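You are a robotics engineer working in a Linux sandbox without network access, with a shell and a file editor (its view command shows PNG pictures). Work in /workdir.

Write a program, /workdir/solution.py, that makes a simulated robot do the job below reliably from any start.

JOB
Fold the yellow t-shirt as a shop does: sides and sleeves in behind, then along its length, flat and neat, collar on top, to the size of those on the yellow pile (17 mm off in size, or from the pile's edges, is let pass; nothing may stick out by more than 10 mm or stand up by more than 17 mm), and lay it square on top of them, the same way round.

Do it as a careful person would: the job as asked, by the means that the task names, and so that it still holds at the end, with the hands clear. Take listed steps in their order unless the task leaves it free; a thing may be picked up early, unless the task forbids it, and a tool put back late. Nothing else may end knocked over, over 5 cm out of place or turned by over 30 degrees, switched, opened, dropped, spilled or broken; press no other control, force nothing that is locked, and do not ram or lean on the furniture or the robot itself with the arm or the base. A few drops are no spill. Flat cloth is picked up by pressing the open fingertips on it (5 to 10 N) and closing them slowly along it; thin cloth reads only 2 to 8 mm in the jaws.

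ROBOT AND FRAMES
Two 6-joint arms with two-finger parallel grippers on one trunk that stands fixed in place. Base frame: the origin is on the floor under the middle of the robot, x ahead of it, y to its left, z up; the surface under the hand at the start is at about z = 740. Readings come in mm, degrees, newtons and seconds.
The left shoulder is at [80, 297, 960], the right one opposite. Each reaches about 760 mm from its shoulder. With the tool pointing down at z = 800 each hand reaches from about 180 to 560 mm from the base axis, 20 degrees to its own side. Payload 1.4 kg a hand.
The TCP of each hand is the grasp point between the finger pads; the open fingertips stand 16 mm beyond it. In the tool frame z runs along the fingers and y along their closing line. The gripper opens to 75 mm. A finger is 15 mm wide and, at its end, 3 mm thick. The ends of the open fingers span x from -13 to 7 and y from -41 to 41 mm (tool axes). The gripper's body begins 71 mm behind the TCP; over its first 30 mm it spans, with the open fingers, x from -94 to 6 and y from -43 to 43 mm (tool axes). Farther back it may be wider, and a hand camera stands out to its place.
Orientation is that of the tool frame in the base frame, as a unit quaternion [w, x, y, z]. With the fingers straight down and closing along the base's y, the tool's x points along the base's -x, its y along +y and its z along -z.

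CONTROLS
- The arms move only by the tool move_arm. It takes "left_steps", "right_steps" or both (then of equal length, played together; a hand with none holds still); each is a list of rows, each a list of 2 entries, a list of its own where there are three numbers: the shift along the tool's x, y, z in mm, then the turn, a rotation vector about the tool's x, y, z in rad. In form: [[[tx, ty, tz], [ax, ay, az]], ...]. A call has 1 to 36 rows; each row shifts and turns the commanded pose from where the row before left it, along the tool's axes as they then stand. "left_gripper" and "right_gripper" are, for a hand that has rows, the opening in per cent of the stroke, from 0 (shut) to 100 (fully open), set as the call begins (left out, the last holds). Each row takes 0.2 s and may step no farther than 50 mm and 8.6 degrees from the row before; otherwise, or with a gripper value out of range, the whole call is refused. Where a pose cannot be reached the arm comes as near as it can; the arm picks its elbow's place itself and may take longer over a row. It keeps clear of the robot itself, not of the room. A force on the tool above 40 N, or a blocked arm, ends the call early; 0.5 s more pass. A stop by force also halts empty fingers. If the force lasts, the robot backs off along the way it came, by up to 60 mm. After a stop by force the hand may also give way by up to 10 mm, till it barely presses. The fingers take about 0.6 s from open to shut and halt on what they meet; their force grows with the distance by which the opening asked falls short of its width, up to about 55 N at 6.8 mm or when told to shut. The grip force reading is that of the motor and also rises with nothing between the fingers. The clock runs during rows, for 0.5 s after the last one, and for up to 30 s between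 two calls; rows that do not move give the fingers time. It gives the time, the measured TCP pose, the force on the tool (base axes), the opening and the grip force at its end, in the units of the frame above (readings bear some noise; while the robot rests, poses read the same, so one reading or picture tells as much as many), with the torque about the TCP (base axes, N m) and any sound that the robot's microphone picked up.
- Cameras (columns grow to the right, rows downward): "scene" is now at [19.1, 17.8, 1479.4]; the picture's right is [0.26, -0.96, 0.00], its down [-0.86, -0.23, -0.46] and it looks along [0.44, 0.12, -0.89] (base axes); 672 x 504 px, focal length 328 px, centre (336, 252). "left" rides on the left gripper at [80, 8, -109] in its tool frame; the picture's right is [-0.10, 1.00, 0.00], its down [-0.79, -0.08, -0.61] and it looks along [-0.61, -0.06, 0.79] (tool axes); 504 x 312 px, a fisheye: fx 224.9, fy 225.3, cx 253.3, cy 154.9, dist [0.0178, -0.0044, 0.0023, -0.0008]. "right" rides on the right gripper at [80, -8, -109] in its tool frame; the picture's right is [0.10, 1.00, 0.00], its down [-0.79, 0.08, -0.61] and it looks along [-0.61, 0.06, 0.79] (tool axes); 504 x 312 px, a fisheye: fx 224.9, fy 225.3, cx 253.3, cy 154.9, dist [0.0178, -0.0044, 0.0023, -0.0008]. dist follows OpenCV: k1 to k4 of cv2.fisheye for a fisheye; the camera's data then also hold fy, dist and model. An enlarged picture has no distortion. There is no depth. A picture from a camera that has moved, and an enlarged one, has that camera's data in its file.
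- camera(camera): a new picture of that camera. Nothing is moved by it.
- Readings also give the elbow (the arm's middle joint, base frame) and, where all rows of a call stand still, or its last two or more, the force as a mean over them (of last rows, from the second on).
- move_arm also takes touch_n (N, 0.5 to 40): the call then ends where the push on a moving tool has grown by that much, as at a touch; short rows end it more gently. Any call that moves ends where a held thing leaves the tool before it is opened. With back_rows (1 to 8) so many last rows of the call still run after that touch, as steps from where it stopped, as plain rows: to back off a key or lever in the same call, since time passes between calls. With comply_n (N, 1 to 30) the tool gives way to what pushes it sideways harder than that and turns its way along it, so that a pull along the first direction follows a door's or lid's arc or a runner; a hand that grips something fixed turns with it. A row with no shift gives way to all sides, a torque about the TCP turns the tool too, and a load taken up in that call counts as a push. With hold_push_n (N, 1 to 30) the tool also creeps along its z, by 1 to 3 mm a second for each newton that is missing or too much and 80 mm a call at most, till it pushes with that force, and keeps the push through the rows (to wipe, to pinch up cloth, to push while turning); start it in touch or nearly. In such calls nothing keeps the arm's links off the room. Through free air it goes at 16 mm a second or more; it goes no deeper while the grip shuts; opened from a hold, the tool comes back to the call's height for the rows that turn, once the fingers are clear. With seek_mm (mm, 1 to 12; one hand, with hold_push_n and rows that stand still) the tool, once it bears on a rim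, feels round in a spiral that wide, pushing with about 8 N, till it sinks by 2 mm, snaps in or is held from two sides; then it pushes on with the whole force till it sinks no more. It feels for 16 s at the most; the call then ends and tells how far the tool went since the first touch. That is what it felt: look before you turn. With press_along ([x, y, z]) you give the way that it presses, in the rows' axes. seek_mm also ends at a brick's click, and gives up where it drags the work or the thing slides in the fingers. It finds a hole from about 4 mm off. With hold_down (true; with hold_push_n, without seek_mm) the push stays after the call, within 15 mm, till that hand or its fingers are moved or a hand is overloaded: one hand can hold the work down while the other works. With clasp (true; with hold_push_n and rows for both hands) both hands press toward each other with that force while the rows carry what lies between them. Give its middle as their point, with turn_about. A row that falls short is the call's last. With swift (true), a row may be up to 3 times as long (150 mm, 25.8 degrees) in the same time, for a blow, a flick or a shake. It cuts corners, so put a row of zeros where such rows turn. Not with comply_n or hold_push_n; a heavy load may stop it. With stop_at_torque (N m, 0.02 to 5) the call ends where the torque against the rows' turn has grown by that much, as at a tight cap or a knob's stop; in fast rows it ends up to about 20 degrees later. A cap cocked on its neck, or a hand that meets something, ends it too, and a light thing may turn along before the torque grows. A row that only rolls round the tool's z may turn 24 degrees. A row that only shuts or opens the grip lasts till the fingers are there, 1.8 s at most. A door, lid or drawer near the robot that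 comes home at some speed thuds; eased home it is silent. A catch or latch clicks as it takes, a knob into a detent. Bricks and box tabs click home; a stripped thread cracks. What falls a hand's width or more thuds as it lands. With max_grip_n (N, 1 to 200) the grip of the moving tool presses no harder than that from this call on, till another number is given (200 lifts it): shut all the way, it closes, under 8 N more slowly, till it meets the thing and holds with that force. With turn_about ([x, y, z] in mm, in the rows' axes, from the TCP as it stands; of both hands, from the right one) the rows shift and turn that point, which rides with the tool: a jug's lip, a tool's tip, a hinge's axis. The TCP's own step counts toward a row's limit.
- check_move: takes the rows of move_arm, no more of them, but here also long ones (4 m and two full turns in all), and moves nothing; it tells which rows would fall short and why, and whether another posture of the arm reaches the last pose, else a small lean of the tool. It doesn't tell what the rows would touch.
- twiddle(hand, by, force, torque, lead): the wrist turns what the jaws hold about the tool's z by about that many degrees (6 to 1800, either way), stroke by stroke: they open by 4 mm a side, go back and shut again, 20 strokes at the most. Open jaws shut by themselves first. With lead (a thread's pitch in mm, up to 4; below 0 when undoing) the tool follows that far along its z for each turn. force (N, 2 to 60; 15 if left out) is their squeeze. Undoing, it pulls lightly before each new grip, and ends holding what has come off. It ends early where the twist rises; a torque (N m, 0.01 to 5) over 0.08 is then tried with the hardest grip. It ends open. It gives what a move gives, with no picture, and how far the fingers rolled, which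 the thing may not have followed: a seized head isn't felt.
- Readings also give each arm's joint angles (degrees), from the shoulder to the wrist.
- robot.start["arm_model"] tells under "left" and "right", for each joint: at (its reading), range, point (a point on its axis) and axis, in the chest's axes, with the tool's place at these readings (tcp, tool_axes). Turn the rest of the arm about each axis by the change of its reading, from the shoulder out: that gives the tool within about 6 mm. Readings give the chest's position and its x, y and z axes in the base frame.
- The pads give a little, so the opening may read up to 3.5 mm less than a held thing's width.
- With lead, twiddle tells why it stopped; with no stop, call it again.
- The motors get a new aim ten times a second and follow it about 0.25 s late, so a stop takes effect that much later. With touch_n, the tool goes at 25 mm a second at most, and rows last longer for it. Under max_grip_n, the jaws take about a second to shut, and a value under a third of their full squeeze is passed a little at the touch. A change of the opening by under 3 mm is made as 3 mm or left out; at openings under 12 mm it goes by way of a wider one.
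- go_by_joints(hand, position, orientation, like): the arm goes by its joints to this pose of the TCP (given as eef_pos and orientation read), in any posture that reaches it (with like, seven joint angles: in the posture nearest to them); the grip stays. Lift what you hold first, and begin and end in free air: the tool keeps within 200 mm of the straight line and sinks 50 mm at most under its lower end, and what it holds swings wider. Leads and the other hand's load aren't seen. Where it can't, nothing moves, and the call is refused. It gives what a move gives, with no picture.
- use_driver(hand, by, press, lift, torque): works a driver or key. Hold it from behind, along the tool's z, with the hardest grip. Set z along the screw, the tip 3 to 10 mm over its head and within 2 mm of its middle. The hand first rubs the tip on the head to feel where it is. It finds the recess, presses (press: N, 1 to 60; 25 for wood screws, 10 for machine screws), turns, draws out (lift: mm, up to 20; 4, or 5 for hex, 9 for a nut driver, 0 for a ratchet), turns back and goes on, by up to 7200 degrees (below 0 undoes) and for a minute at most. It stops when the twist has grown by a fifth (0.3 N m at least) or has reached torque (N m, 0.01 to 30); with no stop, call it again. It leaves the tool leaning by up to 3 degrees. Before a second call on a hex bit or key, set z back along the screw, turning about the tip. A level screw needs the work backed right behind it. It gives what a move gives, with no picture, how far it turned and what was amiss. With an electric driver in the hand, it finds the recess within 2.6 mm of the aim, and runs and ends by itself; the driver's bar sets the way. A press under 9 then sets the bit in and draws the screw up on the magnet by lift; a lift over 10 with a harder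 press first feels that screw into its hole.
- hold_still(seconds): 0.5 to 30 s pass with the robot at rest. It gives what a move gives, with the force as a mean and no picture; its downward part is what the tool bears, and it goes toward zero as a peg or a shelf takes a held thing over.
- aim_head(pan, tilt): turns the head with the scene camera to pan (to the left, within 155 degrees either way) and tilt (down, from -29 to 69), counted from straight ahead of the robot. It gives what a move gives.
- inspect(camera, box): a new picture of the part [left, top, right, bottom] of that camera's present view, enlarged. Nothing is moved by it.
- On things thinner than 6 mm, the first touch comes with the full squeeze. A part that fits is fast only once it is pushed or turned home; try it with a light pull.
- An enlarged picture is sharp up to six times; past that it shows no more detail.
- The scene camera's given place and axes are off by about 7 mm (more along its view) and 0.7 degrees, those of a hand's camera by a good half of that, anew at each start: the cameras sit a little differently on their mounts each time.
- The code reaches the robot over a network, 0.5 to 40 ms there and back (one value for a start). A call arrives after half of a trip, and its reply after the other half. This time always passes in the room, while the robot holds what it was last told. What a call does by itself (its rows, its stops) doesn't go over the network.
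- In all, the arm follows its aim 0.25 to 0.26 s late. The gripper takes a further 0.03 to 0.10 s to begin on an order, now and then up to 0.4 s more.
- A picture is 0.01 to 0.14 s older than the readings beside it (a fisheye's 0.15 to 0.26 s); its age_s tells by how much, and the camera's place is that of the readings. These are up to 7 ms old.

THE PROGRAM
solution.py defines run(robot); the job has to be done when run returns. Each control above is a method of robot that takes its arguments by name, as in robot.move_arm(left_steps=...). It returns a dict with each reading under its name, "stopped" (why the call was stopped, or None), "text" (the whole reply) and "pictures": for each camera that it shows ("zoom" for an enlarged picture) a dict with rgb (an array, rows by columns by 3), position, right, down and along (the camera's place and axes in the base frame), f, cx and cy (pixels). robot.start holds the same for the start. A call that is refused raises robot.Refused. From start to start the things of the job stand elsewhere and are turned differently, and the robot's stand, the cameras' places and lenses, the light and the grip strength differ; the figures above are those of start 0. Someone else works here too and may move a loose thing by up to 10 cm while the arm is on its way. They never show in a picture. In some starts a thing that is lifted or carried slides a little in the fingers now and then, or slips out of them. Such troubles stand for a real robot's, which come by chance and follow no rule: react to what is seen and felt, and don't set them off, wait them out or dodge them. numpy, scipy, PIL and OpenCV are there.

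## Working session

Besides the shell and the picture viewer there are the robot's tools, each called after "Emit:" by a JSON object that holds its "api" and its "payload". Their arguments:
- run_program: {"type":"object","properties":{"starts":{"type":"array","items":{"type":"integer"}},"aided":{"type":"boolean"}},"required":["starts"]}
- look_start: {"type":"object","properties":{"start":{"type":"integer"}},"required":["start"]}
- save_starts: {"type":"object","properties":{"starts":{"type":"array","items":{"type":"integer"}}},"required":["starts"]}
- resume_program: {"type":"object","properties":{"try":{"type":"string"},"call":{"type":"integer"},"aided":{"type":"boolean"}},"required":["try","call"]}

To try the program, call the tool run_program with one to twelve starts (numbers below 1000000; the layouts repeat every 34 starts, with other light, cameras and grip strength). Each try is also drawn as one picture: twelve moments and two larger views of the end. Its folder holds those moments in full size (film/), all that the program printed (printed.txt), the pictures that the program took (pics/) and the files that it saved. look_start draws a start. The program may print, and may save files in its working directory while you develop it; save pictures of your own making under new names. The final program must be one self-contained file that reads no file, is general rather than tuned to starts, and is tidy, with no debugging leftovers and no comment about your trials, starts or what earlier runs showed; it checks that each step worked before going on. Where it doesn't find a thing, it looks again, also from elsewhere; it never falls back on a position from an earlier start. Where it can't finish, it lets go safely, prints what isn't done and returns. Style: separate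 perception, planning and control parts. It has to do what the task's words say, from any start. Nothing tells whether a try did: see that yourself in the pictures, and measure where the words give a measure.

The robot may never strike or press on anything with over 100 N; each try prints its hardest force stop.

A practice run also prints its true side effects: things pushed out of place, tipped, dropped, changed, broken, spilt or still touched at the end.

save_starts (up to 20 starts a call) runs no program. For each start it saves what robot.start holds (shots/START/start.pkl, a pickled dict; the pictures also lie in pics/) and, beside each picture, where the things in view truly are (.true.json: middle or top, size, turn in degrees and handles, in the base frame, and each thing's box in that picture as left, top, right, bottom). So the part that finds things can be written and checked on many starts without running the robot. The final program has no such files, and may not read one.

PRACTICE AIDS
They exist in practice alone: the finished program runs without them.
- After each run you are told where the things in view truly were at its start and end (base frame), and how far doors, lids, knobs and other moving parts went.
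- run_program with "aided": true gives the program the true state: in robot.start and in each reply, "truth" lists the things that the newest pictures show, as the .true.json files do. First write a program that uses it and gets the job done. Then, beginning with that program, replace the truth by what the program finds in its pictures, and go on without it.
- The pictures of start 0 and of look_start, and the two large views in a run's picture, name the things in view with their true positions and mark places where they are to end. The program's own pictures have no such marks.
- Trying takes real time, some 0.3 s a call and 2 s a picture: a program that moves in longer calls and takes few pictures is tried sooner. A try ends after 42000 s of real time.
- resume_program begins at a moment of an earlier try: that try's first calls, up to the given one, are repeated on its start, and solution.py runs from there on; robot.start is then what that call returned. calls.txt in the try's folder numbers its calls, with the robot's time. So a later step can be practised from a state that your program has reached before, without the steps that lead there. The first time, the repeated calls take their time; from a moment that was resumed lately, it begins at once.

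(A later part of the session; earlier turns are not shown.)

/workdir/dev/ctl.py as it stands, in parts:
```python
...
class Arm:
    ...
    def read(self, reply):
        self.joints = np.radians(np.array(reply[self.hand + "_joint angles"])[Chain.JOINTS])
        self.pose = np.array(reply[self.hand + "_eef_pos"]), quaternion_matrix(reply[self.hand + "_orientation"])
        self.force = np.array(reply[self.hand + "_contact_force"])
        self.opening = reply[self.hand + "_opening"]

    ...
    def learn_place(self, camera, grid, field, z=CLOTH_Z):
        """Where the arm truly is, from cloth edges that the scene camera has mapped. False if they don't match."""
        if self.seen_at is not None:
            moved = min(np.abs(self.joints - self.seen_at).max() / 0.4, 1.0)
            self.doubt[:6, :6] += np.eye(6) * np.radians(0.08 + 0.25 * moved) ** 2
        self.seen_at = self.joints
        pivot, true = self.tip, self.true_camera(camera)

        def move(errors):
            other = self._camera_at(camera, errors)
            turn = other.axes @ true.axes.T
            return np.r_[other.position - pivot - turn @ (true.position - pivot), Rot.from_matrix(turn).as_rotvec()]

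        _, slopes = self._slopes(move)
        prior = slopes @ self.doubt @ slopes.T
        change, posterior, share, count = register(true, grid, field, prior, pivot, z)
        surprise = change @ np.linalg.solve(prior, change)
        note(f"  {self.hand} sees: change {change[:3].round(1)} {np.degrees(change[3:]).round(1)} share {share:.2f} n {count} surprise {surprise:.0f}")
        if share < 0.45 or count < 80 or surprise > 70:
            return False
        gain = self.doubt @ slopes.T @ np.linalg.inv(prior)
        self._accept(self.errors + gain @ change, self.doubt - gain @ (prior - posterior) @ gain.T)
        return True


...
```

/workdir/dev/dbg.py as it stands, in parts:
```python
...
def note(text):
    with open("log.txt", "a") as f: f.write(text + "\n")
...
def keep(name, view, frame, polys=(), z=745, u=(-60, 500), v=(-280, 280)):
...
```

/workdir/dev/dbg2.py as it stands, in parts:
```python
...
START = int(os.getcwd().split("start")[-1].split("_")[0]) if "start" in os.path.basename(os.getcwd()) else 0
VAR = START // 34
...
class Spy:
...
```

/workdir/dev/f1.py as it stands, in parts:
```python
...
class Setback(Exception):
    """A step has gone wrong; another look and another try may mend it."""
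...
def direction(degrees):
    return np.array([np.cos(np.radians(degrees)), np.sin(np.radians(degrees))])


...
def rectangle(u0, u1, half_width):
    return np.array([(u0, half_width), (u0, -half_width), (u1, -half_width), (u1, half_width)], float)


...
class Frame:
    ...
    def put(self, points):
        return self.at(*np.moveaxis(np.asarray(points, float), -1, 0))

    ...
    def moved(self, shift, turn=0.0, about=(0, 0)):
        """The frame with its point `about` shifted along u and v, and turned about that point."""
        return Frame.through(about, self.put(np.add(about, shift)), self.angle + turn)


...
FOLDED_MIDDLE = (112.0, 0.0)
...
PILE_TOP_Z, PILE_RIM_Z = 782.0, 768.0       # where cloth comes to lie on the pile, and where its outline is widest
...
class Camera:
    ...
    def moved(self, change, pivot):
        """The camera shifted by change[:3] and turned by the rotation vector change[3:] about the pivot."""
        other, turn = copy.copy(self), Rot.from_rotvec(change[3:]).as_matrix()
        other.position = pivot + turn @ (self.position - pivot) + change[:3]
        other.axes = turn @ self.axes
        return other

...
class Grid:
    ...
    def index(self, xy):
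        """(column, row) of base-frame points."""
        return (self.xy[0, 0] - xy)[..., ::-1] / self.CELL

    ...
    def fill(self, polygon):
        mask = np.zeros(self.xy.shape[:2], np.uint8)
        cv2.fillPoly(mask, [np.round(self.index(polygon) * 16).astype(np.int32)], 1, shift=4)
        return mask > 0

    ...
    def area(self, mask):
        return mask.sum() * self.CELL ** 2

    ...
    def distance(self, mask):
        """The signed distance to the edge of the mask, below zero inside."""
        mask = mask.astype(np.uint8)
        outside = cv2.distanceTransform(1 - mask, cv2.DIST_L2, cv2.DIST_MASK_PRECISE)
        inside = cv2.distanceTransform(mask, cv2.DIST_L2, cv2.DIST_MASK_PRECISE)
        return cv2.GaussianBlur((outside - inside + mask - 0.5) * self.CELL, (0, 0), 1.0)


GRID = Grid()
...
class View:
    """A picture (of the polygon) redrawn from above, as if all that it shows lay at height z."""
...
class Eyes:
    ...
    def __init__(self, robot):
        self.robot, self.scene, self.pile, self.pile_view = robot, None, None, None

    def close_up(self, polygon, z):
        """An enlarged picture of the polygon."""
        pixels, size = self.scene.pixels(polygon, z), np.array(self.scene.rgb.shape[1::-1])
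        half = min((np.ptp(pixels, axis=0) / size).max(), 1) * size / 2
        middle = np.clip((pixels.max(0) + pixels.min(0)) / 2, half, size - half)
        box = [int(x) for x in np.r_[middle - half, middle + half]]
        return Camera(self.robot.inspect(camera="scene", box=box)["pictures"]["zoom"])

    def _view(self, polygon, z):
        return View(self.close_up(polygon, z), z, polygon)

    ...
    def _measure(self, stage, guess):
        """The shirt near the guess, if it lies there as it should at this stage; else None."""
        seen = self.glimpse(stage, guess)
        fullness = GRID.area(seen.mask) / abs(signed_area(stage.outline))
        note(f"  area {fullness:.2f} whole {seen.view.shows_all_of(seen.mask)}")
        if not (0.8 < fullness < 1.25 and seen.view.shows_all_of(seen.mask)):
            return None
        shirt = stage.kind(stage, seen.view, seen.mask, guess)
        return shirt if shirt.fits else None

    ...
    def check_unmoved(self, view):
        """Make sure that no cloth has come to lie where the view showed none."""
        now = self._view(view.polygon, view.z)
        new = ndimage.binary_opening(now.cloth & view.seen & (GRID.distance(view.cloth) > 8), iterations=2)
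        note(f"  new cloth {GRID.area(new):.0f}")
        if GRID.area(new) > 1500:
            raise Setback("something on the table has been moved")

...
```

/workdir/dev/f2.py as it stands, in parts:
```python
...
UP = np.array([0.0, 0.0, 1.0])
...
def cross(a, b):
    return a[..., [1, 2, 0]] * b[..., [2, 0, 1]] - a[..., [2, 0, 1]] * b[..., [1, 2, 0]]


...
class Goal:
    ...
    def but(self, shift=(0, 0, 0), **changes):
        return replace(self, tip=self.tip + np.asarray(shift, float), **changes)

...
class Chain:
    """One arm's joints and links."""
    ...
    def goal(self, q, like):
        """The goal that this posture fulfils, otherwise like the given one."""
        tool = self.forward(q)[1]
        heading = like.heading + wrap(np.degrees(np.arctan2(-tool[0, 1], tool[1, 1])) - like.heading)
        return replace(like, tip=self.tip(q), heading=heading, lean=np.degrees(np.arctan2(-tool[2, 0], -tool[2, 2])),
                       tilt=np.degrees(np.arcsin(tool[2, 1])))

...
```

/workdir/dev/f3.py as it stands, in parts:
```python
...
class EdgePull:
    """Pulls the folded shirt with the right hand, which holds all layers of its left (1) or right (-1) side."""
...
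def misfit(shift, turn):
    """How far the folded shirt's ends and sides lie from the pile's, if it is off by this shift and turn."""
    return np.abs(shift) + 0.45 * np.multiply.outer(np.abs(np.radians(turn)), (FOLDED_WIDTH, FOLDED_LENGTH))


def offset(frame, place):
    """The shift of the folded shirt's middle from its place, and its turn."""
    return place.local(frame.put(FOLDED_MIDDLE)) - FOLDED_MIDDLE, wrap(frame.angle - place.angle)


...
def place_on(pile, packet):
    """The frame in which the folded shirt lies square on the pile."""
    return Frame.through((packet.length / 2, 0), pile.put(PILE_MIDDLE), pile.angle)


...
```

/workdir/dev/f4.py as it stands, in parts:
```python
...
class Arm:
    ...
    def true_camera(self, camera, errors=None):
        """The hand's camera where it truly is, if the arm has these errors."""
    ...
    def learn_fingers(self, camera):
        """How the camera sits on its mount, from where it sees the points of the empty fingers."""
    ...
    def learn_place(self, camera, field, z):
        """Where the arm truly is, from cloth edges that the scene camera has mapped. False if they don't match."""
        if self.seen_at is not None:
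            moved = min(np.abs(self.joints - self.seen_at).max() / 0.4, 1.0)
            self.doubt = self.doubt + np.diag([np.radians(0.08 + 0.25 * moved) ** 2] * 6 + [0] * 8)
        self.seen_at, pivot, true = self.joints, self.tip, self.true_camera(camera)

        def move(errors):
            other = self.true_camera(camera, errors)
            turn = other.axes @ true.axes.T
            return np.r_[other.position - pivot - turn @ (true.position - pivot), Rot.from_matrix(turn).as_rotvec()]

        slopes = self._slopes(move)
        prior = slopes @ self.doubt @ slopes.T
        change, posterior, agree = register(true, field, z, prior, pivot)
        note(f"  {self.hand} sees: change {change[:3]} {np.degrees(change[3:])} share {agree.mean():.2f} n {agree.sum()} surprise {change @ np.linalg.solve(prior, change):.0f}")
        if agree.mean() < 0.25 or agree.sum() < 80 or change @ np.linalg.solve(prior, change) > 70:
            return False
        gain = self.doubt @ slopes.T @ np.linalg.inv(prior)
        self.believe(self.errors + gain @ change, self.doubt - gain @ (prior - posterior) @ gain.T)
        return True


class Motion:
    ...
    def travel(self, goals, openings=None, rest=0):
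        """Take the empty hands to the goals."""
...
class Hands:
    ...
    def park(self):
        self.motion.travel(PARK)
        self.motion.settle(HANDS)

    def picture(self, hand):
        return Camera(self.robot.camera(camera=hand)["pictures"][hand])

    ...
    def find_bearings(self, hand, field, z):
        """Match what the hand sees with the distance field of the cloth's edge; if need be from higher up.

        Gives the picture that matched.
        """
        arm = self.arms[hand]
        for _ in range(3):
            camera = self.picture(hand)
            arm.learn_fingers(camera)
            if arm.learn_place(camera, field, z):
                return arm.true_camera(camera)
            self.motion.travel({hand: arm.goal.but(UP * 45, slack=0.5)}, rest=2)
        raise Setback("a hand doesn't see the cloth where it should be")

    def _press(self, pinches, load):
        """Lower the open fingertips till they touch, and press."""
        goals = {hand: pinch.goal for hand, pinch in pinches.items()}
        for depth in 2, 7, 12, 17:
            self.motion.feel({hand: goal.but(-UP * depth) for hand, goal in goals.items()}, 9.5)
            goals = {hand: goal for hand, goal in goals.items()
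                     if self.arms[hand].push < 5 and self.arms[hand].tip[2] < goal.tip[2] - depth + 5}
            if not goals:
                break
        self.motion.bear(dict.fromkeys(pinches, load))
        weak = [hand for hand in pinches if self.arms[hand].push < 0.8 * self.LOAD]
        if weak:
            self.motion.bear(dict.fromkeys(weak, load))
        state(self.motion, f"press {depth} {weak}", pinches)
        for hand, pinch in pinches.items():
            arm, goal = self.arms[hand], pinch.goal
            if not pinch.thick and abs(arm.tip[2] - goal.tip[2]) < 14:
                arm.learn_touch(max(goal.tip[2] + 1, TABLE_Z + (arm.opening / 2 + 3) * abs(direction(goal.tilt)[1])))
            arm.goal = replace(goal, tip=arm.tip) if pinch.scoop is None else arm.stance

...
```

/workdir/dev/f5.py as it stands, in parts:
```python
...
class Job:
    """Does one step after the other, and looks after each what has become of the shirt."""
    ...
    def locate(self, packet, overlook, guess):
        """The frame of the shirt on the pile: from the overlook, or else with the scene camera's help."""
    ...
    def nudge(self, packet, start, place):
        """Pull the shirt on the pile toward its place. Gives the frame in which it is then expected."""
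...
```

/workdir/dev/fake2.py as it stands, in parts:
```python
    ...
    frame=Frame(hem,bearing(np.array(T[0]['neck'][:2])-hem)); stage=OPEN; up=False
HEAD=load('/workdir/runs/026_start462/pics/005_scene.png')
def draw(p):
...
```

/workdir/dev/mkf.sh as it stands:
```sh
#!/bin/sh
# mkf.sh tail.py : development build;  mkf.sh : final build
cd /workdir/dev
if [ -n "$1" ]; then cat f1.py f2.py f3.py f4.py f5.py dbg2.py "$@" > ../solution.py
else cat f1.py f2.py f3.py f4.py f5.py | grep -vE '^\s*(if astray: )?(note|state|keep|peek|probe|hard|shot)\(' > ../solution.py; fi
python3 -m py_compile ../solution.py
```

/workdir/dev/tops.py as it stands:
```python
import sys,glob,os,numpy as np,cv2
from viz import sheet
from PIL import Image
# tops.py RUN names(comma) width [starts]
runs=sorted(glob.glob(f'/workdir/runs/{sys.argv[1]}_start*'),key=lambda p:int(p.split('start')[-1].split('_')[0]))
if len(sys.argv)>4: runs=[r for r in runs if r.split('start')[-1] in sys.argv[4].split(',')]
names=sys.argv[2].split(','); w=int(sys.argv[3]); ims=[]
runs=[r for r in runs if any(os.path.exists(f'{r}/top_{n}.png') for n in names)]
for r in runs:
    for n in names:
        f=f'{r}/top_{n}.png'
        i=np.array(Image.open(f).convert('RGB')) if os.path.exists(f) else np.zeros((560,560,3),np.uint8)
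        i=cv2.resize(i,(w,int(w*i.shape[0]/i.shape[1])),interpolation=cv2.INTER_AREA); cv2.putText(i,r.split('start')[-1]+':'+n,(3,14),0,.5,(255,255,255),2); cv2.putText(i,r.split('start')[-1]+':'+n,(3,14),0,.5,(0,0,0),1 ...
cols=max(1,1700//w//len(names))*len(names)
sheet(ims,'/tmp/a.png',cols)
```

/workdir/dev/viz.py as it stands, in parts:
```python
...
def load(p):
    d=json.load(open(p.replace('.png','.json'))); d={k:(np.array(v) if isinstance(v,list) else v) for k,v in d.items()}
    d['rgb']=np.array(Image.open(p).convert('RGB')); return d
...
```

```bash
cd /workdir/dev; sed -i 's/if not (0.8 < fullness < 1.25/if not (0.72 < fullness < 1.25/' f1.py
python3 - <<'EOF'
s=open('fake2.py').read()
s=s.replace("HEAD=load('/workdir/runs/026_start462/pics/005_scene.png')","""_al=np.r_[direction(-10)*np.cos(np.radians(60)),-np.sin(np.radians(60))]; _ri=np.r_[direction(-100),0]
HEAD=dict(rgb=np.zeros((504,672,3),np.uint8),position=np.array([22.,5,1480]),right=_ri,down=np.cross(_al,_ri),along=_al,f=328.,cx=336.,cy=252.)""")
open('fake2.py','w').write(s)
EOF
cat > d3.py <<'EOF'

EdgePull.ON_PILE = [(PILE_TOP_Z + 4, 54, 4, 22), (PILE_TOP_Z + 4, 40, 8, 15), (PILE_TOP_Z + 3, 54, 7, 22)][VAR % 3]
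def square_up(self, packet, overlook, guess):
    place = place_on(overlook.pile, packet)
    note(f"VARIANT {EdgePull.ON_PILE} place {place.put(FOLDED_MIDDLE)} {place.angle:.1f} mapped {offset(overlook.mapped, overlook.pile)}")
    found = self.locate(packet, overlook, guess)
    if misfit(*offset(found, place)).max() < 11:
        du, dv, a = [(0, 17, 0), (0, -17, 0), (14, 8, 0), (-14, -8, 0), (0, 8, 7), (0, -8, 7), (0, 8, -7), (0, -8, -7)][START % 8]
        note(f"FORCED {du, dv, a}")
        found = self.locate(packet, overlook, self.nudge(packet, found, found.moved((du, dv), a, FOLDED_MIDDLE)))
    for limit in 6, 8, 11:
        if misfit(*offset(found, place)).max() > limit:
            found = self.locate(packet, overlook, self.nudge(packet, found, place))
    self.hands.park()
    keep("end", View(self.eyes.close_up(place.put(rectangle(-60, 290, 170)), 800), 800), place, [], z=800, u=(-60, 290), v=(-160, 160))
Job.square_up = square_up
_run = run
def run(robot):
    _run(Spy(robot))
EOF
./mkf.sh d3.py; OMP_NUM_THREADS=1 python3 -W ignore fake2.py 48; tail -22 /tmp/fake_start48/log.txt | cut -c1-160
```

```text
start 14 t 180.4 calls 106 cpu 16
  union [ 4.5 -1.1  0.6] cost 2.9 overhang [ 0.9 35.  48.3]
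SURVEY (array([ 3.9, 22.2]), 4.461337143725359) misfit [10.5 30.3]
NUDGE side -1 at [135.  -85.2] by (array([  0., -27.]), -4.529947567753084)
[press 2 []] t=156.8 real=14 gap=528
    r tip=[ 307.2 -410.   787.2] e=[-0.  0. -0.] h/l/t=7/10/8 F=7 o=40.0
  landed {'right': (array([-1.9, 15. , -2.8]), 5.5, 7)}
[laid] t=160.0 real=14 gap=529
    r tip=[ 303.3 -424.2  796.4] e=[-0.1 -0.2 -0. ] h/l/t=3/10/10 F=7 o=5.5
  WORLD (array([ 5. , -5.3]), 0.39553300405179925)
  print [ 1.5 -0.7] 0.8 score 0.99
  union [ 6.  -1.6 -0.9] cost 2.7 overhang [16.3 40.8 48.2]
SURVEY (array([13.5, -7. ]), -0.2415327447179152) misfit [13.9  7.4]
NUDGE side 1 at [50.  86.2] by (array([-13.7,  13.2]), 0.0)
[press 2 []] t=169.1 real=15 gap=438
    r tip=[ 218.6 -273.9  787.2] e=[ 0.  0. -0.] h/l/t=2/-3/-8 F=7 o=40.0
  landed {'right': (array([  0.7, -15. ,  -2.8]), 5.5, 7)}
[laid] t=172.1 real=15 gap=434
    r tip=[ 205.1 -276.4  796.4] e=[0. 0. 0.] h/l/t=3/-7/-11 F=7 o=5.5
  WORLD (array([-0.2,  7.3]), 0.5310997521474405)
  print [3.  0.3] 0.7 score 0.99
  union [ 4.7 -0.1  0.6] cost 3.2 overhang [20.3 34.2 46. ]
SURVEY (array([7.6, 6.5]), 1.0690164143389609) misfit [9.2 8.4]
```

```bash
cd /workdir/dev; python3 - <<'EOF'
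s=open('f1.py').read()
s=s.replace("""        self.robot, self.scene, self.pile, self.pile_view = robot, None, None, None
""","""        self.robot, self.scene, self.pile, self.pile_view = robot, None, None, None
        self.alarmed = False
""")
s=s.replace('''        """Make sure that no cloth has come to lie where the view showed none."""
        now = self._view(view.polygon, view.z)
        new = ndimage.binary_opening(now.cloth & view.seen & (GRID.distance(view.cloth) > 8), iterations=2)
        note(f"  new cloth {GRID.area(new):.0f}")
        if GRID.area(new) > 1500:
''','''        """Make sure that no cloth has come to lie where the view showed none. Twice in a row, it is only the light."""
        bare = view.seen & GRID.fill(view.polygon) & (GRID.distance(view.cloth) > 8)
        new = ndimage.binary_opening(self._view(view.polygon, view.z).cloth & bare, iterations=2)
        note(f"  new cloth {GRID.area(new):.0f}")
        self.alarmed = GRID.area(new) > 1500 and not self.alarmed
        if self.alarmed:
''')
open('f1.py','w').write(s)
s=open('f4.py').read()
s=s.replace("""        self.seen_at, pivot, true = self.joints, self.tip, self.true_camera(camera)
""","""        pivot, true = self.tip, self.true_camera(camera)
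""")
s=s.replace("if agree.mean() < 0.25 or","if agree.mean() < 0.15 or")
s=s.replace("""gain @ (prior - posterior) @ gain.T)
        return True""","""gain @ (prior - posterior) @ gain.T)
        self.seen_at = self.joints
        return True""")
a=s.index('        """Match what the hand sees'); b=s.index('    def _press')
s=s[:a]+'''        """Match what the hand sees with the distance field of the cloth's edge; if need be from higher up.

        Gives the last picture. An arm that finds no match goes by what it has seen elsewhere.
        """
        arm = self.arms[hand]
        for attempt in range(3):
            if attempt:
                self.motion.travel({hand: arm.goal.but(UP * 45, slack=0.5)}, rest=2)
            camera = self.picture(hand)
            arm.learn_fingers(camera)
            if arm.learn_place(camera, field, z):
                break
        if arm.seen_at is None:
            raise Setback("a hand doesn't see the cloth where it should be")
        return arm.true_camera(camera)

'''+s[b:]
open('f4.py','w').write(s)
EOF
sed -i 's/\]\[START % 8\]/][VAR % 8]/' d3.py; ./mkf.sh d3.py; OMP_NUM_THREADS=1 python3 -W ignore fake2.py 1040
```

```text
start 20 t 202.3 calls 117 cpu 18
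```

Emit:
{"api": "run_program", "payload": {"starts": [1040,1078,1118,1154,1170,1200,1231,1258,1309,1331,1376,1413], "aided": true}}

```text
start 1040: the program ran to its end; ended at 246 s after 186 calls; force stops 0; side effects: none; picture: runs/030_start1040/film.png
truly, at the start (base frame, mm): yellow t-shirt middle [522.0, 41.0, 742.0], its own corners (two of the hem, then the upper outer ends) [[256.0, 145.0, 742.0], [339.0, -178.0, 742.0], [695.0, -175.0, 743.0], [571.0, 314.0, 743.0]], the middle of its top edge [718.0, 91.0, 742.0], 100% lying open; folded yellow t-shirt middle [526.0, -349.0, 771.0], turned -106.0 degrees; folded yellow t-shirt middle [536.0, -348.0, 750.0], turned -109.0 degrees
truly, at the end (base frame, mm): yellow t-shirt middle [526.0, -337.0, 792.0], its own corners (two of the hem, then the upper outer ends) [[604.0, -318.0, 798.0], [573.0, -403.0, 791.0], [591.0, -306.0, 804.0], [546.0, -326.0, 786.0]], the middle of its top edge [646.0, -377.0, 782.0], 31% lying open

start 1078: the program ran to its end; ended at 263 s after 196 calls; force stops 0; side effects: none; picture: runs/030_start1078/film.png
truly, at the start (base frame, mm): yellow t-shirt middle [518.0, 116.0, 742.0], its own corners (two of the hem, then the upper outer ends) [[264.0, 245.0, 742.0], [314.0, -84.0, 742.0], [670.0, -116.0, 743.0], [593.0, 383.0, 743.0]], the middle of its top edge [719.0, 147.0, 742.0], 100% lying open
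truly, at the end (base frame, mm): yellow t-shirt middle [523.0, -415.0, 793.0], its own corners (two of the hem, then the upper outer ends) [[611.0, -405.0, 794.0], [564.0, -472.0, 791.0], [589.0, -407.0, 800.0], [535.0, -418.0, 786.0]], the middle of its top edge [624.0, -482.0, 783.0], 30% lying open

start 1118: the program ran to its end; ended at 277 s after 201 calls; force stops 0; side effects: none; picture: runs/030_start1118/film.png
truly, at the start (base frame, mm): yellow t-shirt middle [510.0, 132.0, 742.0], its own corners (two of the hem, then the upper outer ends) [[265.0, 277.0, 742.0], [294.0, -54.0, 742.0], [646.0, -110.0, 743.0], [602.0, 393.0, 743.0]], the middle of its top edge [712.0, 149.0, 742.0], 100% lying open; folded yellow t-shirt middle [484.0, -344.0, 771.0], turned -110.0 degrees; folded yellow t-shirt middle [493.0, -341.0, 750.0], turned -113.0 degrees
truly, at the end (base frame, mm): yellow t-shirt middle [478.0, -338.0, 794.0], its own corners (two of the hem, then the upper outer ends) [[550.0, -325.0, 792.0], [523.0, -394.0, 788.0], [537.0, -315.0, 805.0], [551.0, -302.0, 792.0]], the middle of its top edge [591.0, -385.0, 783.0], 29% lying open

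start 1154: the program ran to its end; ended at 289 s after 209 calls; force stops 0; side effects: none; picture: runs/030_start1154/film.png
truly, at the start (base frame, mm): yellow t-shirt middle [504.0, 61.0, 742.0], its own corners (two of the hem, then the upper outer ends) [[228.0, 133.0, 742.0], [348.0, -177.0, 742.0], [702.0, -133.0, 743.0], [520.0, 338.0, 743.0]], the middle of its top edge [693.0, 134.0, 742.0], 100% lying open; folded yellow t-shirt middle [452.0, -307.0, 771.0], turned -102.0 degrees; folded yellow t-shirt middle [462.0, -309.0, 750.0], turned -104.0 degrees
truly, at the end (base frame, mm): yellow t-shirt middle [459.0, -312.0, 791.0], its own corners (two of the hem, then the upper outer ends) [[532.0, -309.0, 791.0], [486.0, -383.0, 787.0], [525.0, -257.0, 791.0], [524.0, -288.0, 789.0]], the middle of its top edge [575.0, -321.0, 759.0], 31% lying open

start 1170: the program ran to its end; ended at 282 s after 229 calls; force stops 0; side effects: none; picture: runs/030_start1170/film.png
truly, at the start (base frame, mm): yellow t-shirt middle [483.0, 10.0, 742.0], its own corners (two of the hem, then the upper outer ends) [[292.0, 222.0, 742.0], [221.0, -104.0, 742.0], [541.0, -261.0, 743.0], [649.0, 232.0, 743.0]], the middle of its top edge [681.0, -33.0, 742.0], 100% lying open; folded yellow t-shirt middle [275.0, -351.0, 771.0], turned -87.0 degrees; folded yellow t-shirt middle [286.0, -346.0, 750.0], turned -90.0 degrees
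truly, at the end (base frame, mm): yellow t-shirt middle [265.0, -327.0, 786.0], its own corners (two of the hem, then the upper outer ends) [[310.0, -279.0, 791.0], [333.0, -393.0, 785.0], [290.0, -299.0, 796.0], [303.0, -302.0, 790.0]], the middle of its top edge [402.0, -330.0, 769.0], 34% lying open; folded yellow t-shirt middle [273.0, -366.0, 771.0], turned -86.0 degrees; folded yellow t-shirt middle [285.0, -344.0, 750.0], turned -88.0 degrees
The folded shirt measures 234 by 210 mm, which isn't the pile's size.

start 1200: the program ran to its end; ended at 205 s after 153 calls; force stops 0; side effects: none; picture: runs/030_start1200/film.png
truly, at the start (base frame, mm): yellow t-shirt middle [444.0, 75.0, 742.0], its own corners (two of the hem, then the upper outer ends) [[222.0, 253.0, 742.0], [204.0, -79.0, 742.0], [545.0, -183.0, 743.0], [572.0, 321.0, 743.0]], the middle of its top edge [647.0, 64.0, 742.0], 100% lying open; folded yellow t-shirt middle [317.0, -292.0, 771.0], turned -60.0 degrees; folded yellow t-shirt middle [323.0, -287.0, 750.0], turned -63.0 degrees
truly, at the end (base frame, mm): yellow t-shirt middle [367.0, -32.0, 753.0], its own corners (two of the hem, then the upper outer ends) [[336.0, 81.0, 742.0], [437.0, -21.0, 744.0], [460.0, -47.0, 745.0], [266.0, -10.0, 778.0]], the middle of its top edge [449.0, 7.0, 763.0], 36% lying open; folded yellow t-shirt middle [317.0, -292.0, 771.0], turned -60.0 degrees; folded yellow t-shirt middle [323.0, -287.0, 750.0], turned -63.0 degrees
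The folded shirt measures 273 by 228 mm, which isn't the pile's size.
Not done: the shirt is folded, but isn't on the pile (the shirt can't be found lying flat).

start 1231: the program ran to its end; ended at 250 s after 186 calls; force stops 0; side effects: none; picture: runs/030_start1231/film.png
truly, at the start (base frame, mm): yellow t-shirt middle [435.0, -7.0, 742.0], its own corners (two of the hem, then the upper outer ends) [[192.0, 143.0, 742.0], [216.0, -190.0, 742.0], [568.0, -250.0, 743.0], [531.0, 253.0, 743.0]], the middle of its top edge [637.0, 8.0, 742.0], 100% lying open; folded yellow t-shirt middle [309.0, -401.0, 771.0], turned -117.0 degrees; folded yellow t-shirt middle [317.0, -397.0, 750.0], turned -120.0 degrees
truly, at the end (base frame, mm): yellow t-shirt middle [302.0, -392.0, 794.0], its own corners (two of the hem, then the upper outer ends) [[375.0, -367.0, 791.0], [321.0, -430.0, 789.0], [392.0, -383.0, 793.0], [339.0, -346.0, 790.0]], the middle of its top edge [424.0, -443.0, 776.0], 31% lying open; folded yellow t-shirt middle [309.0, -401.0, 771.0], turned -117.0 degrees; folded yellow t-shirt middle [317.0, -397.0, 750.0], turned -120.0 degrees
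The folded shirt measures 251 by 184 mm, which isn't the pile's size.

start 1258: the program ran to its end; ended at 246 s after 181 calls; force stops 0; side effects: none; picture: runs/030_start1258/film.png
truly, at the start (base frame, mm): yellow t-shirt middle [487.0, 160.0, 742.0], its own corners (two of the hem, then the upper outer ends) [[270.0, 345.0, 742.0], [243.0, 13.0, 742.0], [581.0, -100.0, 743.0], [622.0, 403.0, 743.0]], the middle of its top edge [689.0, 144.0, 742.0], 100% lying open; folded yellow t-shirt middle [367.0, -370.0, 771.0], turned -70.0 degrees; folded yellow t-shirt middle [375.0, -361.0, 750.0], turned -72.0 degrees
truly, at the end (base frame, mm): yellow t-shirt middle [356.0, -372.0, 795.0], its own corners (two of the hem, then the upper outer ends) [[425.0, -308.0, 792.0], [438.0, -393.0, 789.0], [396.0, -436.0, 790.0], [304.0, -281.0, 773.0]], the middle of its top edge [479.0, -364.0, 784.0], 29% lying open; folded yellow t-shirt middle [367.0, -370.0, 771.0], turned -70.0 degrees; folded yellow t-shirt middle [375.0, -361.0, 750.0], turned -72.0 degrees

start 1309: the program ran to its end; ended at 251 s after 188 calls; force stops 0; side effects: none; picture: runs/030_start1309/film.png
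truly, at the start (base frame, mm): yellow t-shirt middle [470.0, -78.0, 742.0], its own corners (two of the hem, then the upper outer ends) [[292.0, 145.0, 742.0], [202.0, -176.0, 742.0], [513.0, -352.0, 743.0], [648.0, 135.0, 743.0]], the middle of its top edge [665.0, -132.0, 742.0], 100% lying open; folded yellow t-shirt middle [371.0, -486.0, 771.0], turned -62.0 degrees; folded yellow t-shirt middle [377.0, -481.0, 750.0], turned -65.0 degrees
truly, at the end (base frame, mm): yellow t-shirt middle [353.0, -488.0, 793.0], its own corners (two of the hem, then the upper outer ends) [[383.0, -398.0, 791.0], [428.0, -481.0, 788.0], [350.0, -423.0, 803.0], [364.0, -436.0, 789.0]], the middle of its top edge [460.0, -425.0, 783.0], 30% lying open; folded yellow t-shirt middle [371.0, -486.0, 771.0], turned -62.0 degrees; folded yellow t-shirt middle [377.0, -481.0, 750.0], turned -65.0 degrees

start 1331: the program ran to its end; ended at 263 s after 200 calls; force stops 0; side effects: none; picture: runs/030_start1331/film.png
truly, at the start (base frame, mm): yellow t-shirt middle [453.0, -51.0, 742.0], its own corners (two of the hem, then the upper outer ends) [[182.0, 38.0, 742.0], [282.0, -280.0, 742.0], [637.0, -257.0, 742.0], [486.0, 224.0, 743.0]], the middle of its top edge [646.0, 10.0, 742.0], 100% lying open; folded yellow t-shirt middle [370.0, -526.0, 771.0], turned -108.0 degrees; folded yellow t-shirt middle [379.0, -524.0, 750.0], turned -110.0 degrees
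truly, at the end (base frame, mm): yellow t-shirt middle [360.0, -523.0, 794.0], its own corners (two of the hem, then the upper outer ends) [[438.0, -499.0, 790.0], [412.0, -580.0, 791.0], [416.0, -486.0, 800.0], [432.0, -508.0, 792.0]], the middle of its top edge [473.0, -564.0, 783.0], 29% lying open; folded yellow t-shirt middle [368.0, -527.0, 771.0], turned -108.0 degrees; folded yellow t-shirt middle [379.0, -524.0, 750.0], turned -110.0 degrees

start 1376: the program ran to its end; ended at 304 s after 226 calls; force stops 0; side effects: none; picture: runs/030_start1376/film.png
truly, at the start (base frame, mm): yellow t-shirt middle [495.0, -30.0, 742.0], its own corners (two of the hem, then the upper outer ends) [[218.0, 41.0, 742.0], [340.0, -269.0, 742.0], [694.0, -223.0, 743.0], [509.0, 247.0, 743.0]], the middle of its top edge [684.0, 44.0, 742.0], 100% lying open; folded yellow t-shirt middle [478.0, -476.0, 771.0], turned -76.0 degrees; folded yellow t-shirt middle [488.0, -463.0, 750.0], turned -78.0 degrees
truly, at the end (base frame, mm): yellow t-shirt middle [470.0, -480.0, 794.0], its own corners (two of the hem, then the upper outer ends) [[557.0, -411.0, 791.0], [571.0, -495.0, 796.0], [479.0, -413.0, 801.0], [458.0, -430.0, 790.0]], the middle of its top edge [575.0, -456.0, 786.0], 27% lying open
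Looking again: the cloth can't be taken up.

start 1413: the program ran to its end; ended at 417 s after 341 calls; force stops 0; side effects: none; picture: runs/030_start1413/film.png
truly, at the start (base frame, mm): yellow t-shirt middle [492.0, -28.0, 742.0], its own corners (two of the hem, then the upper outer ends) [[279.0, 162.0, 742.0], [245.0, -169.0, 742.0], [580.0, -290.0, 743.0], [632.0, 212.0, 743.0]], the middle of its top edge [694.0, -48.0, 742.0], 100% lying open; folded yellow t-shirt middle [380.0, -452.0, 771.0], turned -118.0 degrees; folded yellow t-shirt middle [388.0, -448.0, 750.0], turned -121.0 degrees
truly, at the end (base frame, mm): yellow t-shirt middle [376.0, -440.0, 790.0], its own corners (two of the hem, then the upper outer ends) [[425.0, -445.0, 790.0], [353.0, -546.0, 780.0], [440.0, -462.0, 783.0], [411.0, -420.0, 797.0]], the middle of its top edge [498.0, -488.0, 761.0], 37% lying open; folded yellow t-shirt middle [369.0, -446.0, 771.0], turned -116.0 degrees; folded yellow t-shirt middle [398.0, -435.0, 750.0], turned -122.0 degrees
The folded shirt measures 240 by 218 mm, which isn't the pile's size.
Looking again: the cloth can't be taken up.
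Looking again: the cloth can't be taken up.
```

```bash
cd /workdir/dev; ls ../runs/030_start1040 | tr '\n' ' '; grep -v TRUTH ../runs/030_start1040/log.txt | cut -c1-220; python3 tops.py 030 end1 320
```

```text
bare1.pkl calls.txt film film.png log.txt pics printed.txt solution.py survey1.pkl survey2.pkl survey3.pkl top_bare1.png top_end1.png top_flap1.png top_follow1.png top_follow2.png top_follow3.png top_follow4.png top_follow5.png top_open1.png top_open2.png top_packet1.png top_packet2.png top_strip1.png top_survey1.png top_survey2.png top_survey3.png SEARCH open aim -10 rough [306.6 -17.9] 16 pile (array([ 533. , -342.6]), -16.3)
  area 1.03 whole True
open: shift [-0.   5.5] -1.4 share 1.00 strain 0.2 at [514.   41.9] 14.6
  hold left (30, 135) cost 0 heading 0
  hold right (362, -165) cost 3 heading 40
  SLAB bottom ([536, -348, 750], -19, 0)
  SLAB top ([526, -349, 771], -16, 0)
  new cloth 0
  left sees: change [ 6.1 -4.8  4.2] [-1.6 -3.1  2.7] share 1.00 n 703 surprise 4
  right sees: change [-1.2 -6.7 -9.6] [-2.5  0.8  0.9] share 0.93 n 313 surprise 2
  hard right 29 at [701. -81. 735.] q [ 17.  81.  34.  22.  82. -10.]
[press 7 []] t=22.6 real=237 gap=205
    l tip=[302.1 127.6 744.5] e=[2.2 2.2 4.5] h/l/t=1/5/-0 F=11.3 o=39.9
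    r tip=[705.1 -79.8 740.9] e=[4.3 1.2 5.9] h/l/t=30/46/-0 F=10.8 o=39.9
  left touch: off 1.5
  right touch: off -2.1
  landed {'left': (array([ 3.7, -0.7,  1.6]), 2.7, 10.3), 'right': (array([ 1.6,  4.1, -0.6]), 2.1, 11.7)}
[laid] t=30.8 real=607 gap=158
    l tip=[605.1 364.8 738.7] e=[ 1.6  4.2 -7.3] h/l/t=-99/2/4 F=1.1 o=2.4
    r tip=[347.6  -0.3 747.9] e=[3.3 3.2 1.9] h/l/t=-59/20/1 F=-0.1 o=1.8
  area 0.85 whole True
open: shift [10.6 23.3] -2.2 share 0.96 strain 1.3 at [506.  156.2] -86.2
  new cloth 0
  left sees: change [ 4.2  4.4 -4.7] [-0.5 -0.2  0.8] share 0.93 n 520 surprise 9
  right sees: change [11.   6.1 -5.4] [-2.  -0.2 -0.2] share 0.98 n 860 surprise 24
[press 12 []] t=53.6 real=767 gap=147
    l tip=[407.1 341.5 738.5] e=[-6.3 -2.2 -1.5] h/l/t=94/12/1 F=8.8 o=40.5
    r tip=[422.6 -14.5 736.7] e=[1.4 1.3 6.7] h/l/t=94/12/-0 F=7.2 o=39.9
  left touch: off -4.5
  right touch: off -6.3
  landed {'left': (array([-6.7, -3.4, -2.5]), 3.0, 11.4), 'right': (array([ 1.7,  0.9, -3.4]), 3.0, 8.5)}
[laid] t=67.3 real=1232 gap=133
    l tip=[708.3 151.  753.5] e=[-2.  -7.4 -0.5] h/l/t=32/49/-11 F=-0.4 o=3.0
    r tip=[ 453.9 -106.7  755. ] e=[3.5 0.4 1. ] h/l/t=46/13/-0 F=0.4 o=3.0
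  area 0.93 whole True
folded on one side: shift [ -5.7 -11.8] 2.0 share 1.00 strain 0.5 at [531.2  77. ] -133.0
  new cloth 0
  left sees: change [-3.   3.3 -4.7] [0.4 0.7 0.3] share 1.00 n 444 surprise 4
  right sees: change [ 7.2 -4.8 -6.8] [-0.6  1.   0.2] share 0.89 n 552 surprise 18
[press 12 []] t=92.4 real=1384 gap=48
    l tip=[558.1 331.7 734.6] e=[3.6 4.9 4.6] h/l/t=47/9/-0 F=9.0 o=42.9
    r tip=[296.6 162.8 734.7] e=[1.1 2.6 4.7] h/l/t=48/8/-2 F=7.6 o=42.9
  left touch: off -8.4
  right touch: off -8.3
  landed {'left': (array([ 7.8,  0.7, -4.1]), 3.0, 10.1), 'right': (array([ 4.7, -2. , -3.8]), 2.4, 8.8)}
  far edge moved [ -6.  -5.  -4.  -4.  -4.  -4.  -5.  -6.  -8. -11.]
  far edge moved [ -6.  -5.  -4.  -4.  -4.  -4.  -5.  -6.  -8. -11.]
  ASTRAY [('left', array([13.9,  8.2,  8.1]))]
[laid] t=101.6 real=1705 gap=68
    l tip=[621.2 263.5 762.2] e=[ 0.2  0.6 -1.8] h/l/t=46/22/-3 F=-0.9 o=3.0
    r tip=[459.4   4.3 793. ] e=[2.5 0.2 3. ] h/l/t=46/8/0 F=-2.1 o=2.4
  area 0.97 whole True
folded on both sides: at [663.1 243.7] -132.1 shift [  2.6 -18.8] 2.0 left [96. 95. 96. 96. 96. 95. 93. 89. 87.] right [-97. -98. -98. -94. -92. -90. -89. -92. -93.] end 428 width 187 [392. 415. 420. 417. 415. 416. 419. 
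  new cloth 0
  left sees: change [ 2.8 -8.9  1.5] [-0.  -0.1 -0.9] share 0.67 n 398 surprise 12
  right sees: change [-0.8  1.7  4.1] [ 0.4 -0.3 -0.1] share 0.57 n 275 surprise 3
[press 12 []] t=127.0 real=1900 gap=40
    l tip=[344.2  -0.8 738. ] e=[1.1 2.7 1. ] h/l/t=-42/35/6 F=14.0 o=53.7
    r tip=[ 447.8 -102.4  737.4] e=[ 2.6 -1.8  6.4] h/l/t=136/22/-3 F=8.6 o=54.0
  left touch: off -7.0
  right touch: off -6.6
  landed {'left': (array([11.2,  5.6, -6.3]), 2.7, 11.3), 'right': (array([13.3,  0.8, -1.9]), 3.6, 7.6)}
  edges [ 2.5 -9.  -0.3] share 0.80
[laid] t=138.9 real=2324 gap=43
    l tip=[454.8 140.3 793.7] e=[ 4.2  0.2 -1.3] h/l/t=-67/33/0 F=0.0 o=2.7
    r tip=[495.3  -2.7 790.1] e=[-2.6 -1.1 -4.9] h/l/t=114/25/0 F=-0.5 o=3.6
  ASTRAY [('right', array([10.5,  4.8, 33.2]))]
  area 1.04 whole True
folded: at [309.5   6.4] 23.6 shift [11.7  6.9] 0.7 left [ 90.  92.  97.  99. 101. 101.  99.  98.  98.] right [ -94.  -96.  -98.  -98.  -98.  -98.  -99. -102.  -86.] end 241 width 196 [220. 229. 239. 237. 230. 225. 223. 
PILE (array([ 533.2, -343.2]), -16.4)
  right sees: change [7.7 5.4 3.2] [ 0.2 -1.2  1. ] share 0.86 n 389 surprise 12
  direct 1 2059.5
  direct -1 26.5
PLAN Slide {'corner': -1, 'at': 150.7, 'cost': 8.8, 'miss': 0.6, 'slip': array([5.6, 8.6, 9.3, 7.3, 4.7, 1.8]), 'bows': array([  0., -10.]), 'over': 0.0} to [441.6 -91.6] -16
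  new cloth 0
  right sees: change [-1.3 -2.7 -6.7] [-0.8  0.4 -0.1] share 0.34 n 185 surprise 5
[press 12 []] t=169.2 real=2528 gap=388
    r tip=[478.9 -15.2 742.8] e=[-2.5 -4.3  7.6] h/l/t=23/9/14 F=10.4 o=53.4
  landed {'right': (array([-3. ,  7.2, -5.6]), 6.3, 12.0)}
[laid] t=174.0 real=2756 gap=464
    r tip=[ 453.1 -175.1  752. ] e=[-4.2  1.1 -2.6] h/l/t=-18/8/18 F=0.0 o=5.7
  area 1.03 whole True
folded: at [329.  -69.9] -10.4 shift [ -2.2 -10.9] 5.9 left [ 91.  92.  98.  99. 101. 101.  99.  97.  96.] right [ -95.  -98.  -98.  -99. -100.  -98.  -96. -102.  -90.] end 238 width 196 [223. 229. 239. 230. 224. 222. 22
PILE (array([ 533.3, -343.2]), -16.4)
  direct 1 2012.9
  direct -1 0.4
PLAN Tow  to [ 543.5 -333.7] -16
  new cloth 0
  new cloth 0
  right sees: change [3.9 1.2 0.9] [-0.3 -0.6  0.1] share 0.27 n 196 surprise 3
[press 2 []] t=194.4 real=2907 gap=467
    r tip=[ 461.4 -184.7  743.2] e=[-7.6 -2.7 -2. ] h/l/t=-12/9/14 F=8.4 o=53.4
  landed {'right': (array([-1.5, 11.2, -5.5]), 6.3, 10.4)}
  tow grip [154.5 -74. ] left 264 turn -6 clamp -2 9
  leg to 210 hand [-153.8  201.9] tail [-175.3  194.9] dist 221 cost 1.1 {'miss': 0.9, 'slip': array([ 1. ,  8.6, 11.8, 12.1, 10.8,  8.3]), 'bows': array([15.,  0.]), 'over': 0.0}
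[left 210] t=199.1 real=3109 gap=501
    r tip=[ 496.7 -236.1  833.2] e=[-4.2 -0.5 -6.8] h/l/t=-13/8/24 F=-0.1 o=6.3
  edges [-12.6 -30.2   6.3] share 0.61
  leg to 165 hand [-126.9  168.6] tail [-122.    95.3] dist 160 cost 7.0 {'miss': 4.3, 'slip': array([-25.5,   3.2,  26. ,  36.9,  36.5,  27.9]), 'bows': array([82.7,  9.2]), 'over': 0.0}
[left 165] t=200.3 real=3164 gap=521
    r tip=[ 550.7 -272.8  842.8] e=[ 3.5 -2.5  2.8] h/l/t=-7/10/23 F=-0.7 o=6.3
  edges [ 25.1 -16.7  -9.5] share 0.57
  leg to 125 hand [-64.7 148.5] tail [-62.2  66.8] dist 158 cost 3.4 {'miss': 1.0, 'slip': array([27.4, 34.2, 36. , 33. , 25.7, 14.5]), 'bows': array([ 12.1, -16.1]), 'over': 0.0}
[left 125] t=201.4 real=3222 gap=523
    r tip=[ 554.2 -311.6  835.7] e=[-4.  -2.4 -4.3] h/l/t=-10/8/23 F=-0.1 o=6.3
  edges [17.1 -8.9 -5.7] share 0.57
  leg to 90 hand [-50.4 112.3] tail [-44.2  60.8] dist 171 cost 2.6 {'miss': -2.5, 'slip': array([29.7, 35.4, 34.4, 27.6, 15. , -2.1]), 'bows': array([  0. , -28.1]), 'over': 0.0}
[left 90] t=202.7 real=3288 gap=524
    r tip=[ 554.  -343.3  834.9] e=[-0.3  1.8 -5.1] h/l/t=-16/8/24 F=-0.4 o=6.3
  edges [17.  -8.3 -1.3] share 0.57
  leg to 14 hand [-41.7  81.8] tail [-25.2  50.7] dist 177 cost 5.7 {'miss': -6.5, 'slip': array([ 36.2,  40.6,  36.2,  23.1,  -0.1, -26.4]), 'bows': array([ -9.1, -42.4]), 'over': 0.0}
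[left 14] t=204.5 real=3386 gap=527
    r tip=[ 553.5 -420.5  795.4] e=[-5.4  5.9 -2.6] h/l/t=-21/8/24 F=1.6 o=6.3
  SLAB top ([525, -367, 771], -17, 0)
  SLAB bottom ([536, -354, 750], -19, 0)
  print [-6.5 -2.8] -4.9 score 0.81
  finish off [-3.5  9.2] pull 8
[laid] t=205.4 real=3434 gap=527
    r tip=[ 561.7 -424.   802.7] e=[4.7 3.7 4.7] h/l/t=-20/10/24 F=-1.0 o=6.3
VARIANT (786.0, 54, 4, 22) place [ 529.5 -343.1] -15.2 mapped (array([-1.2,  0.7]), -1.1827698484360667)
  print [ 1.7 -7.5] 2.5 score 0.85
  union [-0.2 -2.6 -0. ] cost 7.3 overhang [15.9 40.8 46.5]
SURVEY (array([12.4,  2.6]), 1.2893684311088407) misfit [14.4  4.9]
NUDGE side -1 at [ 50.  -82.1] by (array([-10.8, -10.4]), 0.0)
[press 7 []] t=216.7 real=3618 gap=525
    r tip=[ 456.8 -407.5  787.4] e=[-5.5  1.1  6.3] h/l/t=-14/9/4 F=9.4 o=53.7
  landed {'right': (array([-0.4, 18.9,  2.2]), 6.0, 9.8)}
[laid] t=220.0 real=3804 gap=526
    r tip=[ 454.4 -395.8  797.4] e=[ 5.4  1.4 -2.9] h/l/t=-14/11/10 F=-0.3 o=5.1
  print [ 6.7 11.9] -0.3 score 0.94
  union [ 1.3 -2.7  0.4] cost 7.1 overhang [16.8 40.4 46.1]
SURVEY (array([9.7, 1.3]), 1.3899087104237537) misfit [11.8  3.8]
NUDGE side -1 at [ 50.  -82.1] by (array([-8.6, -8.3]), 0.0)
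[press 2 []] t=230.2 real=3995 gap=525
    r tip=[ 453.2 -409.1  788.2] e=[-6.3  0.2  2.1] h/l/t=-13/9/4 F=7.1 o=53.7
  landed {'right': (array([-1.3, 18.7,  2.1]), 6.0, 9.3)}
[laid] t=233.6 real=4255 gap=526
    r tip=[ 453.5 -396.9  797. ] e=[ 5.7 -0.3 -3.2] h/l/t=-13/11/10 F=-0.1 o=5.7
  print [ 4.9 10.4] -1.4 score 0.95
  union [ 1.9 -3.1  0.1] cost 6.4 overhang [17.  38.2 43.5]
SURVEY (array([7.8, 0.1]), 0.0876710152761575) misfit [8.  0.3]
```

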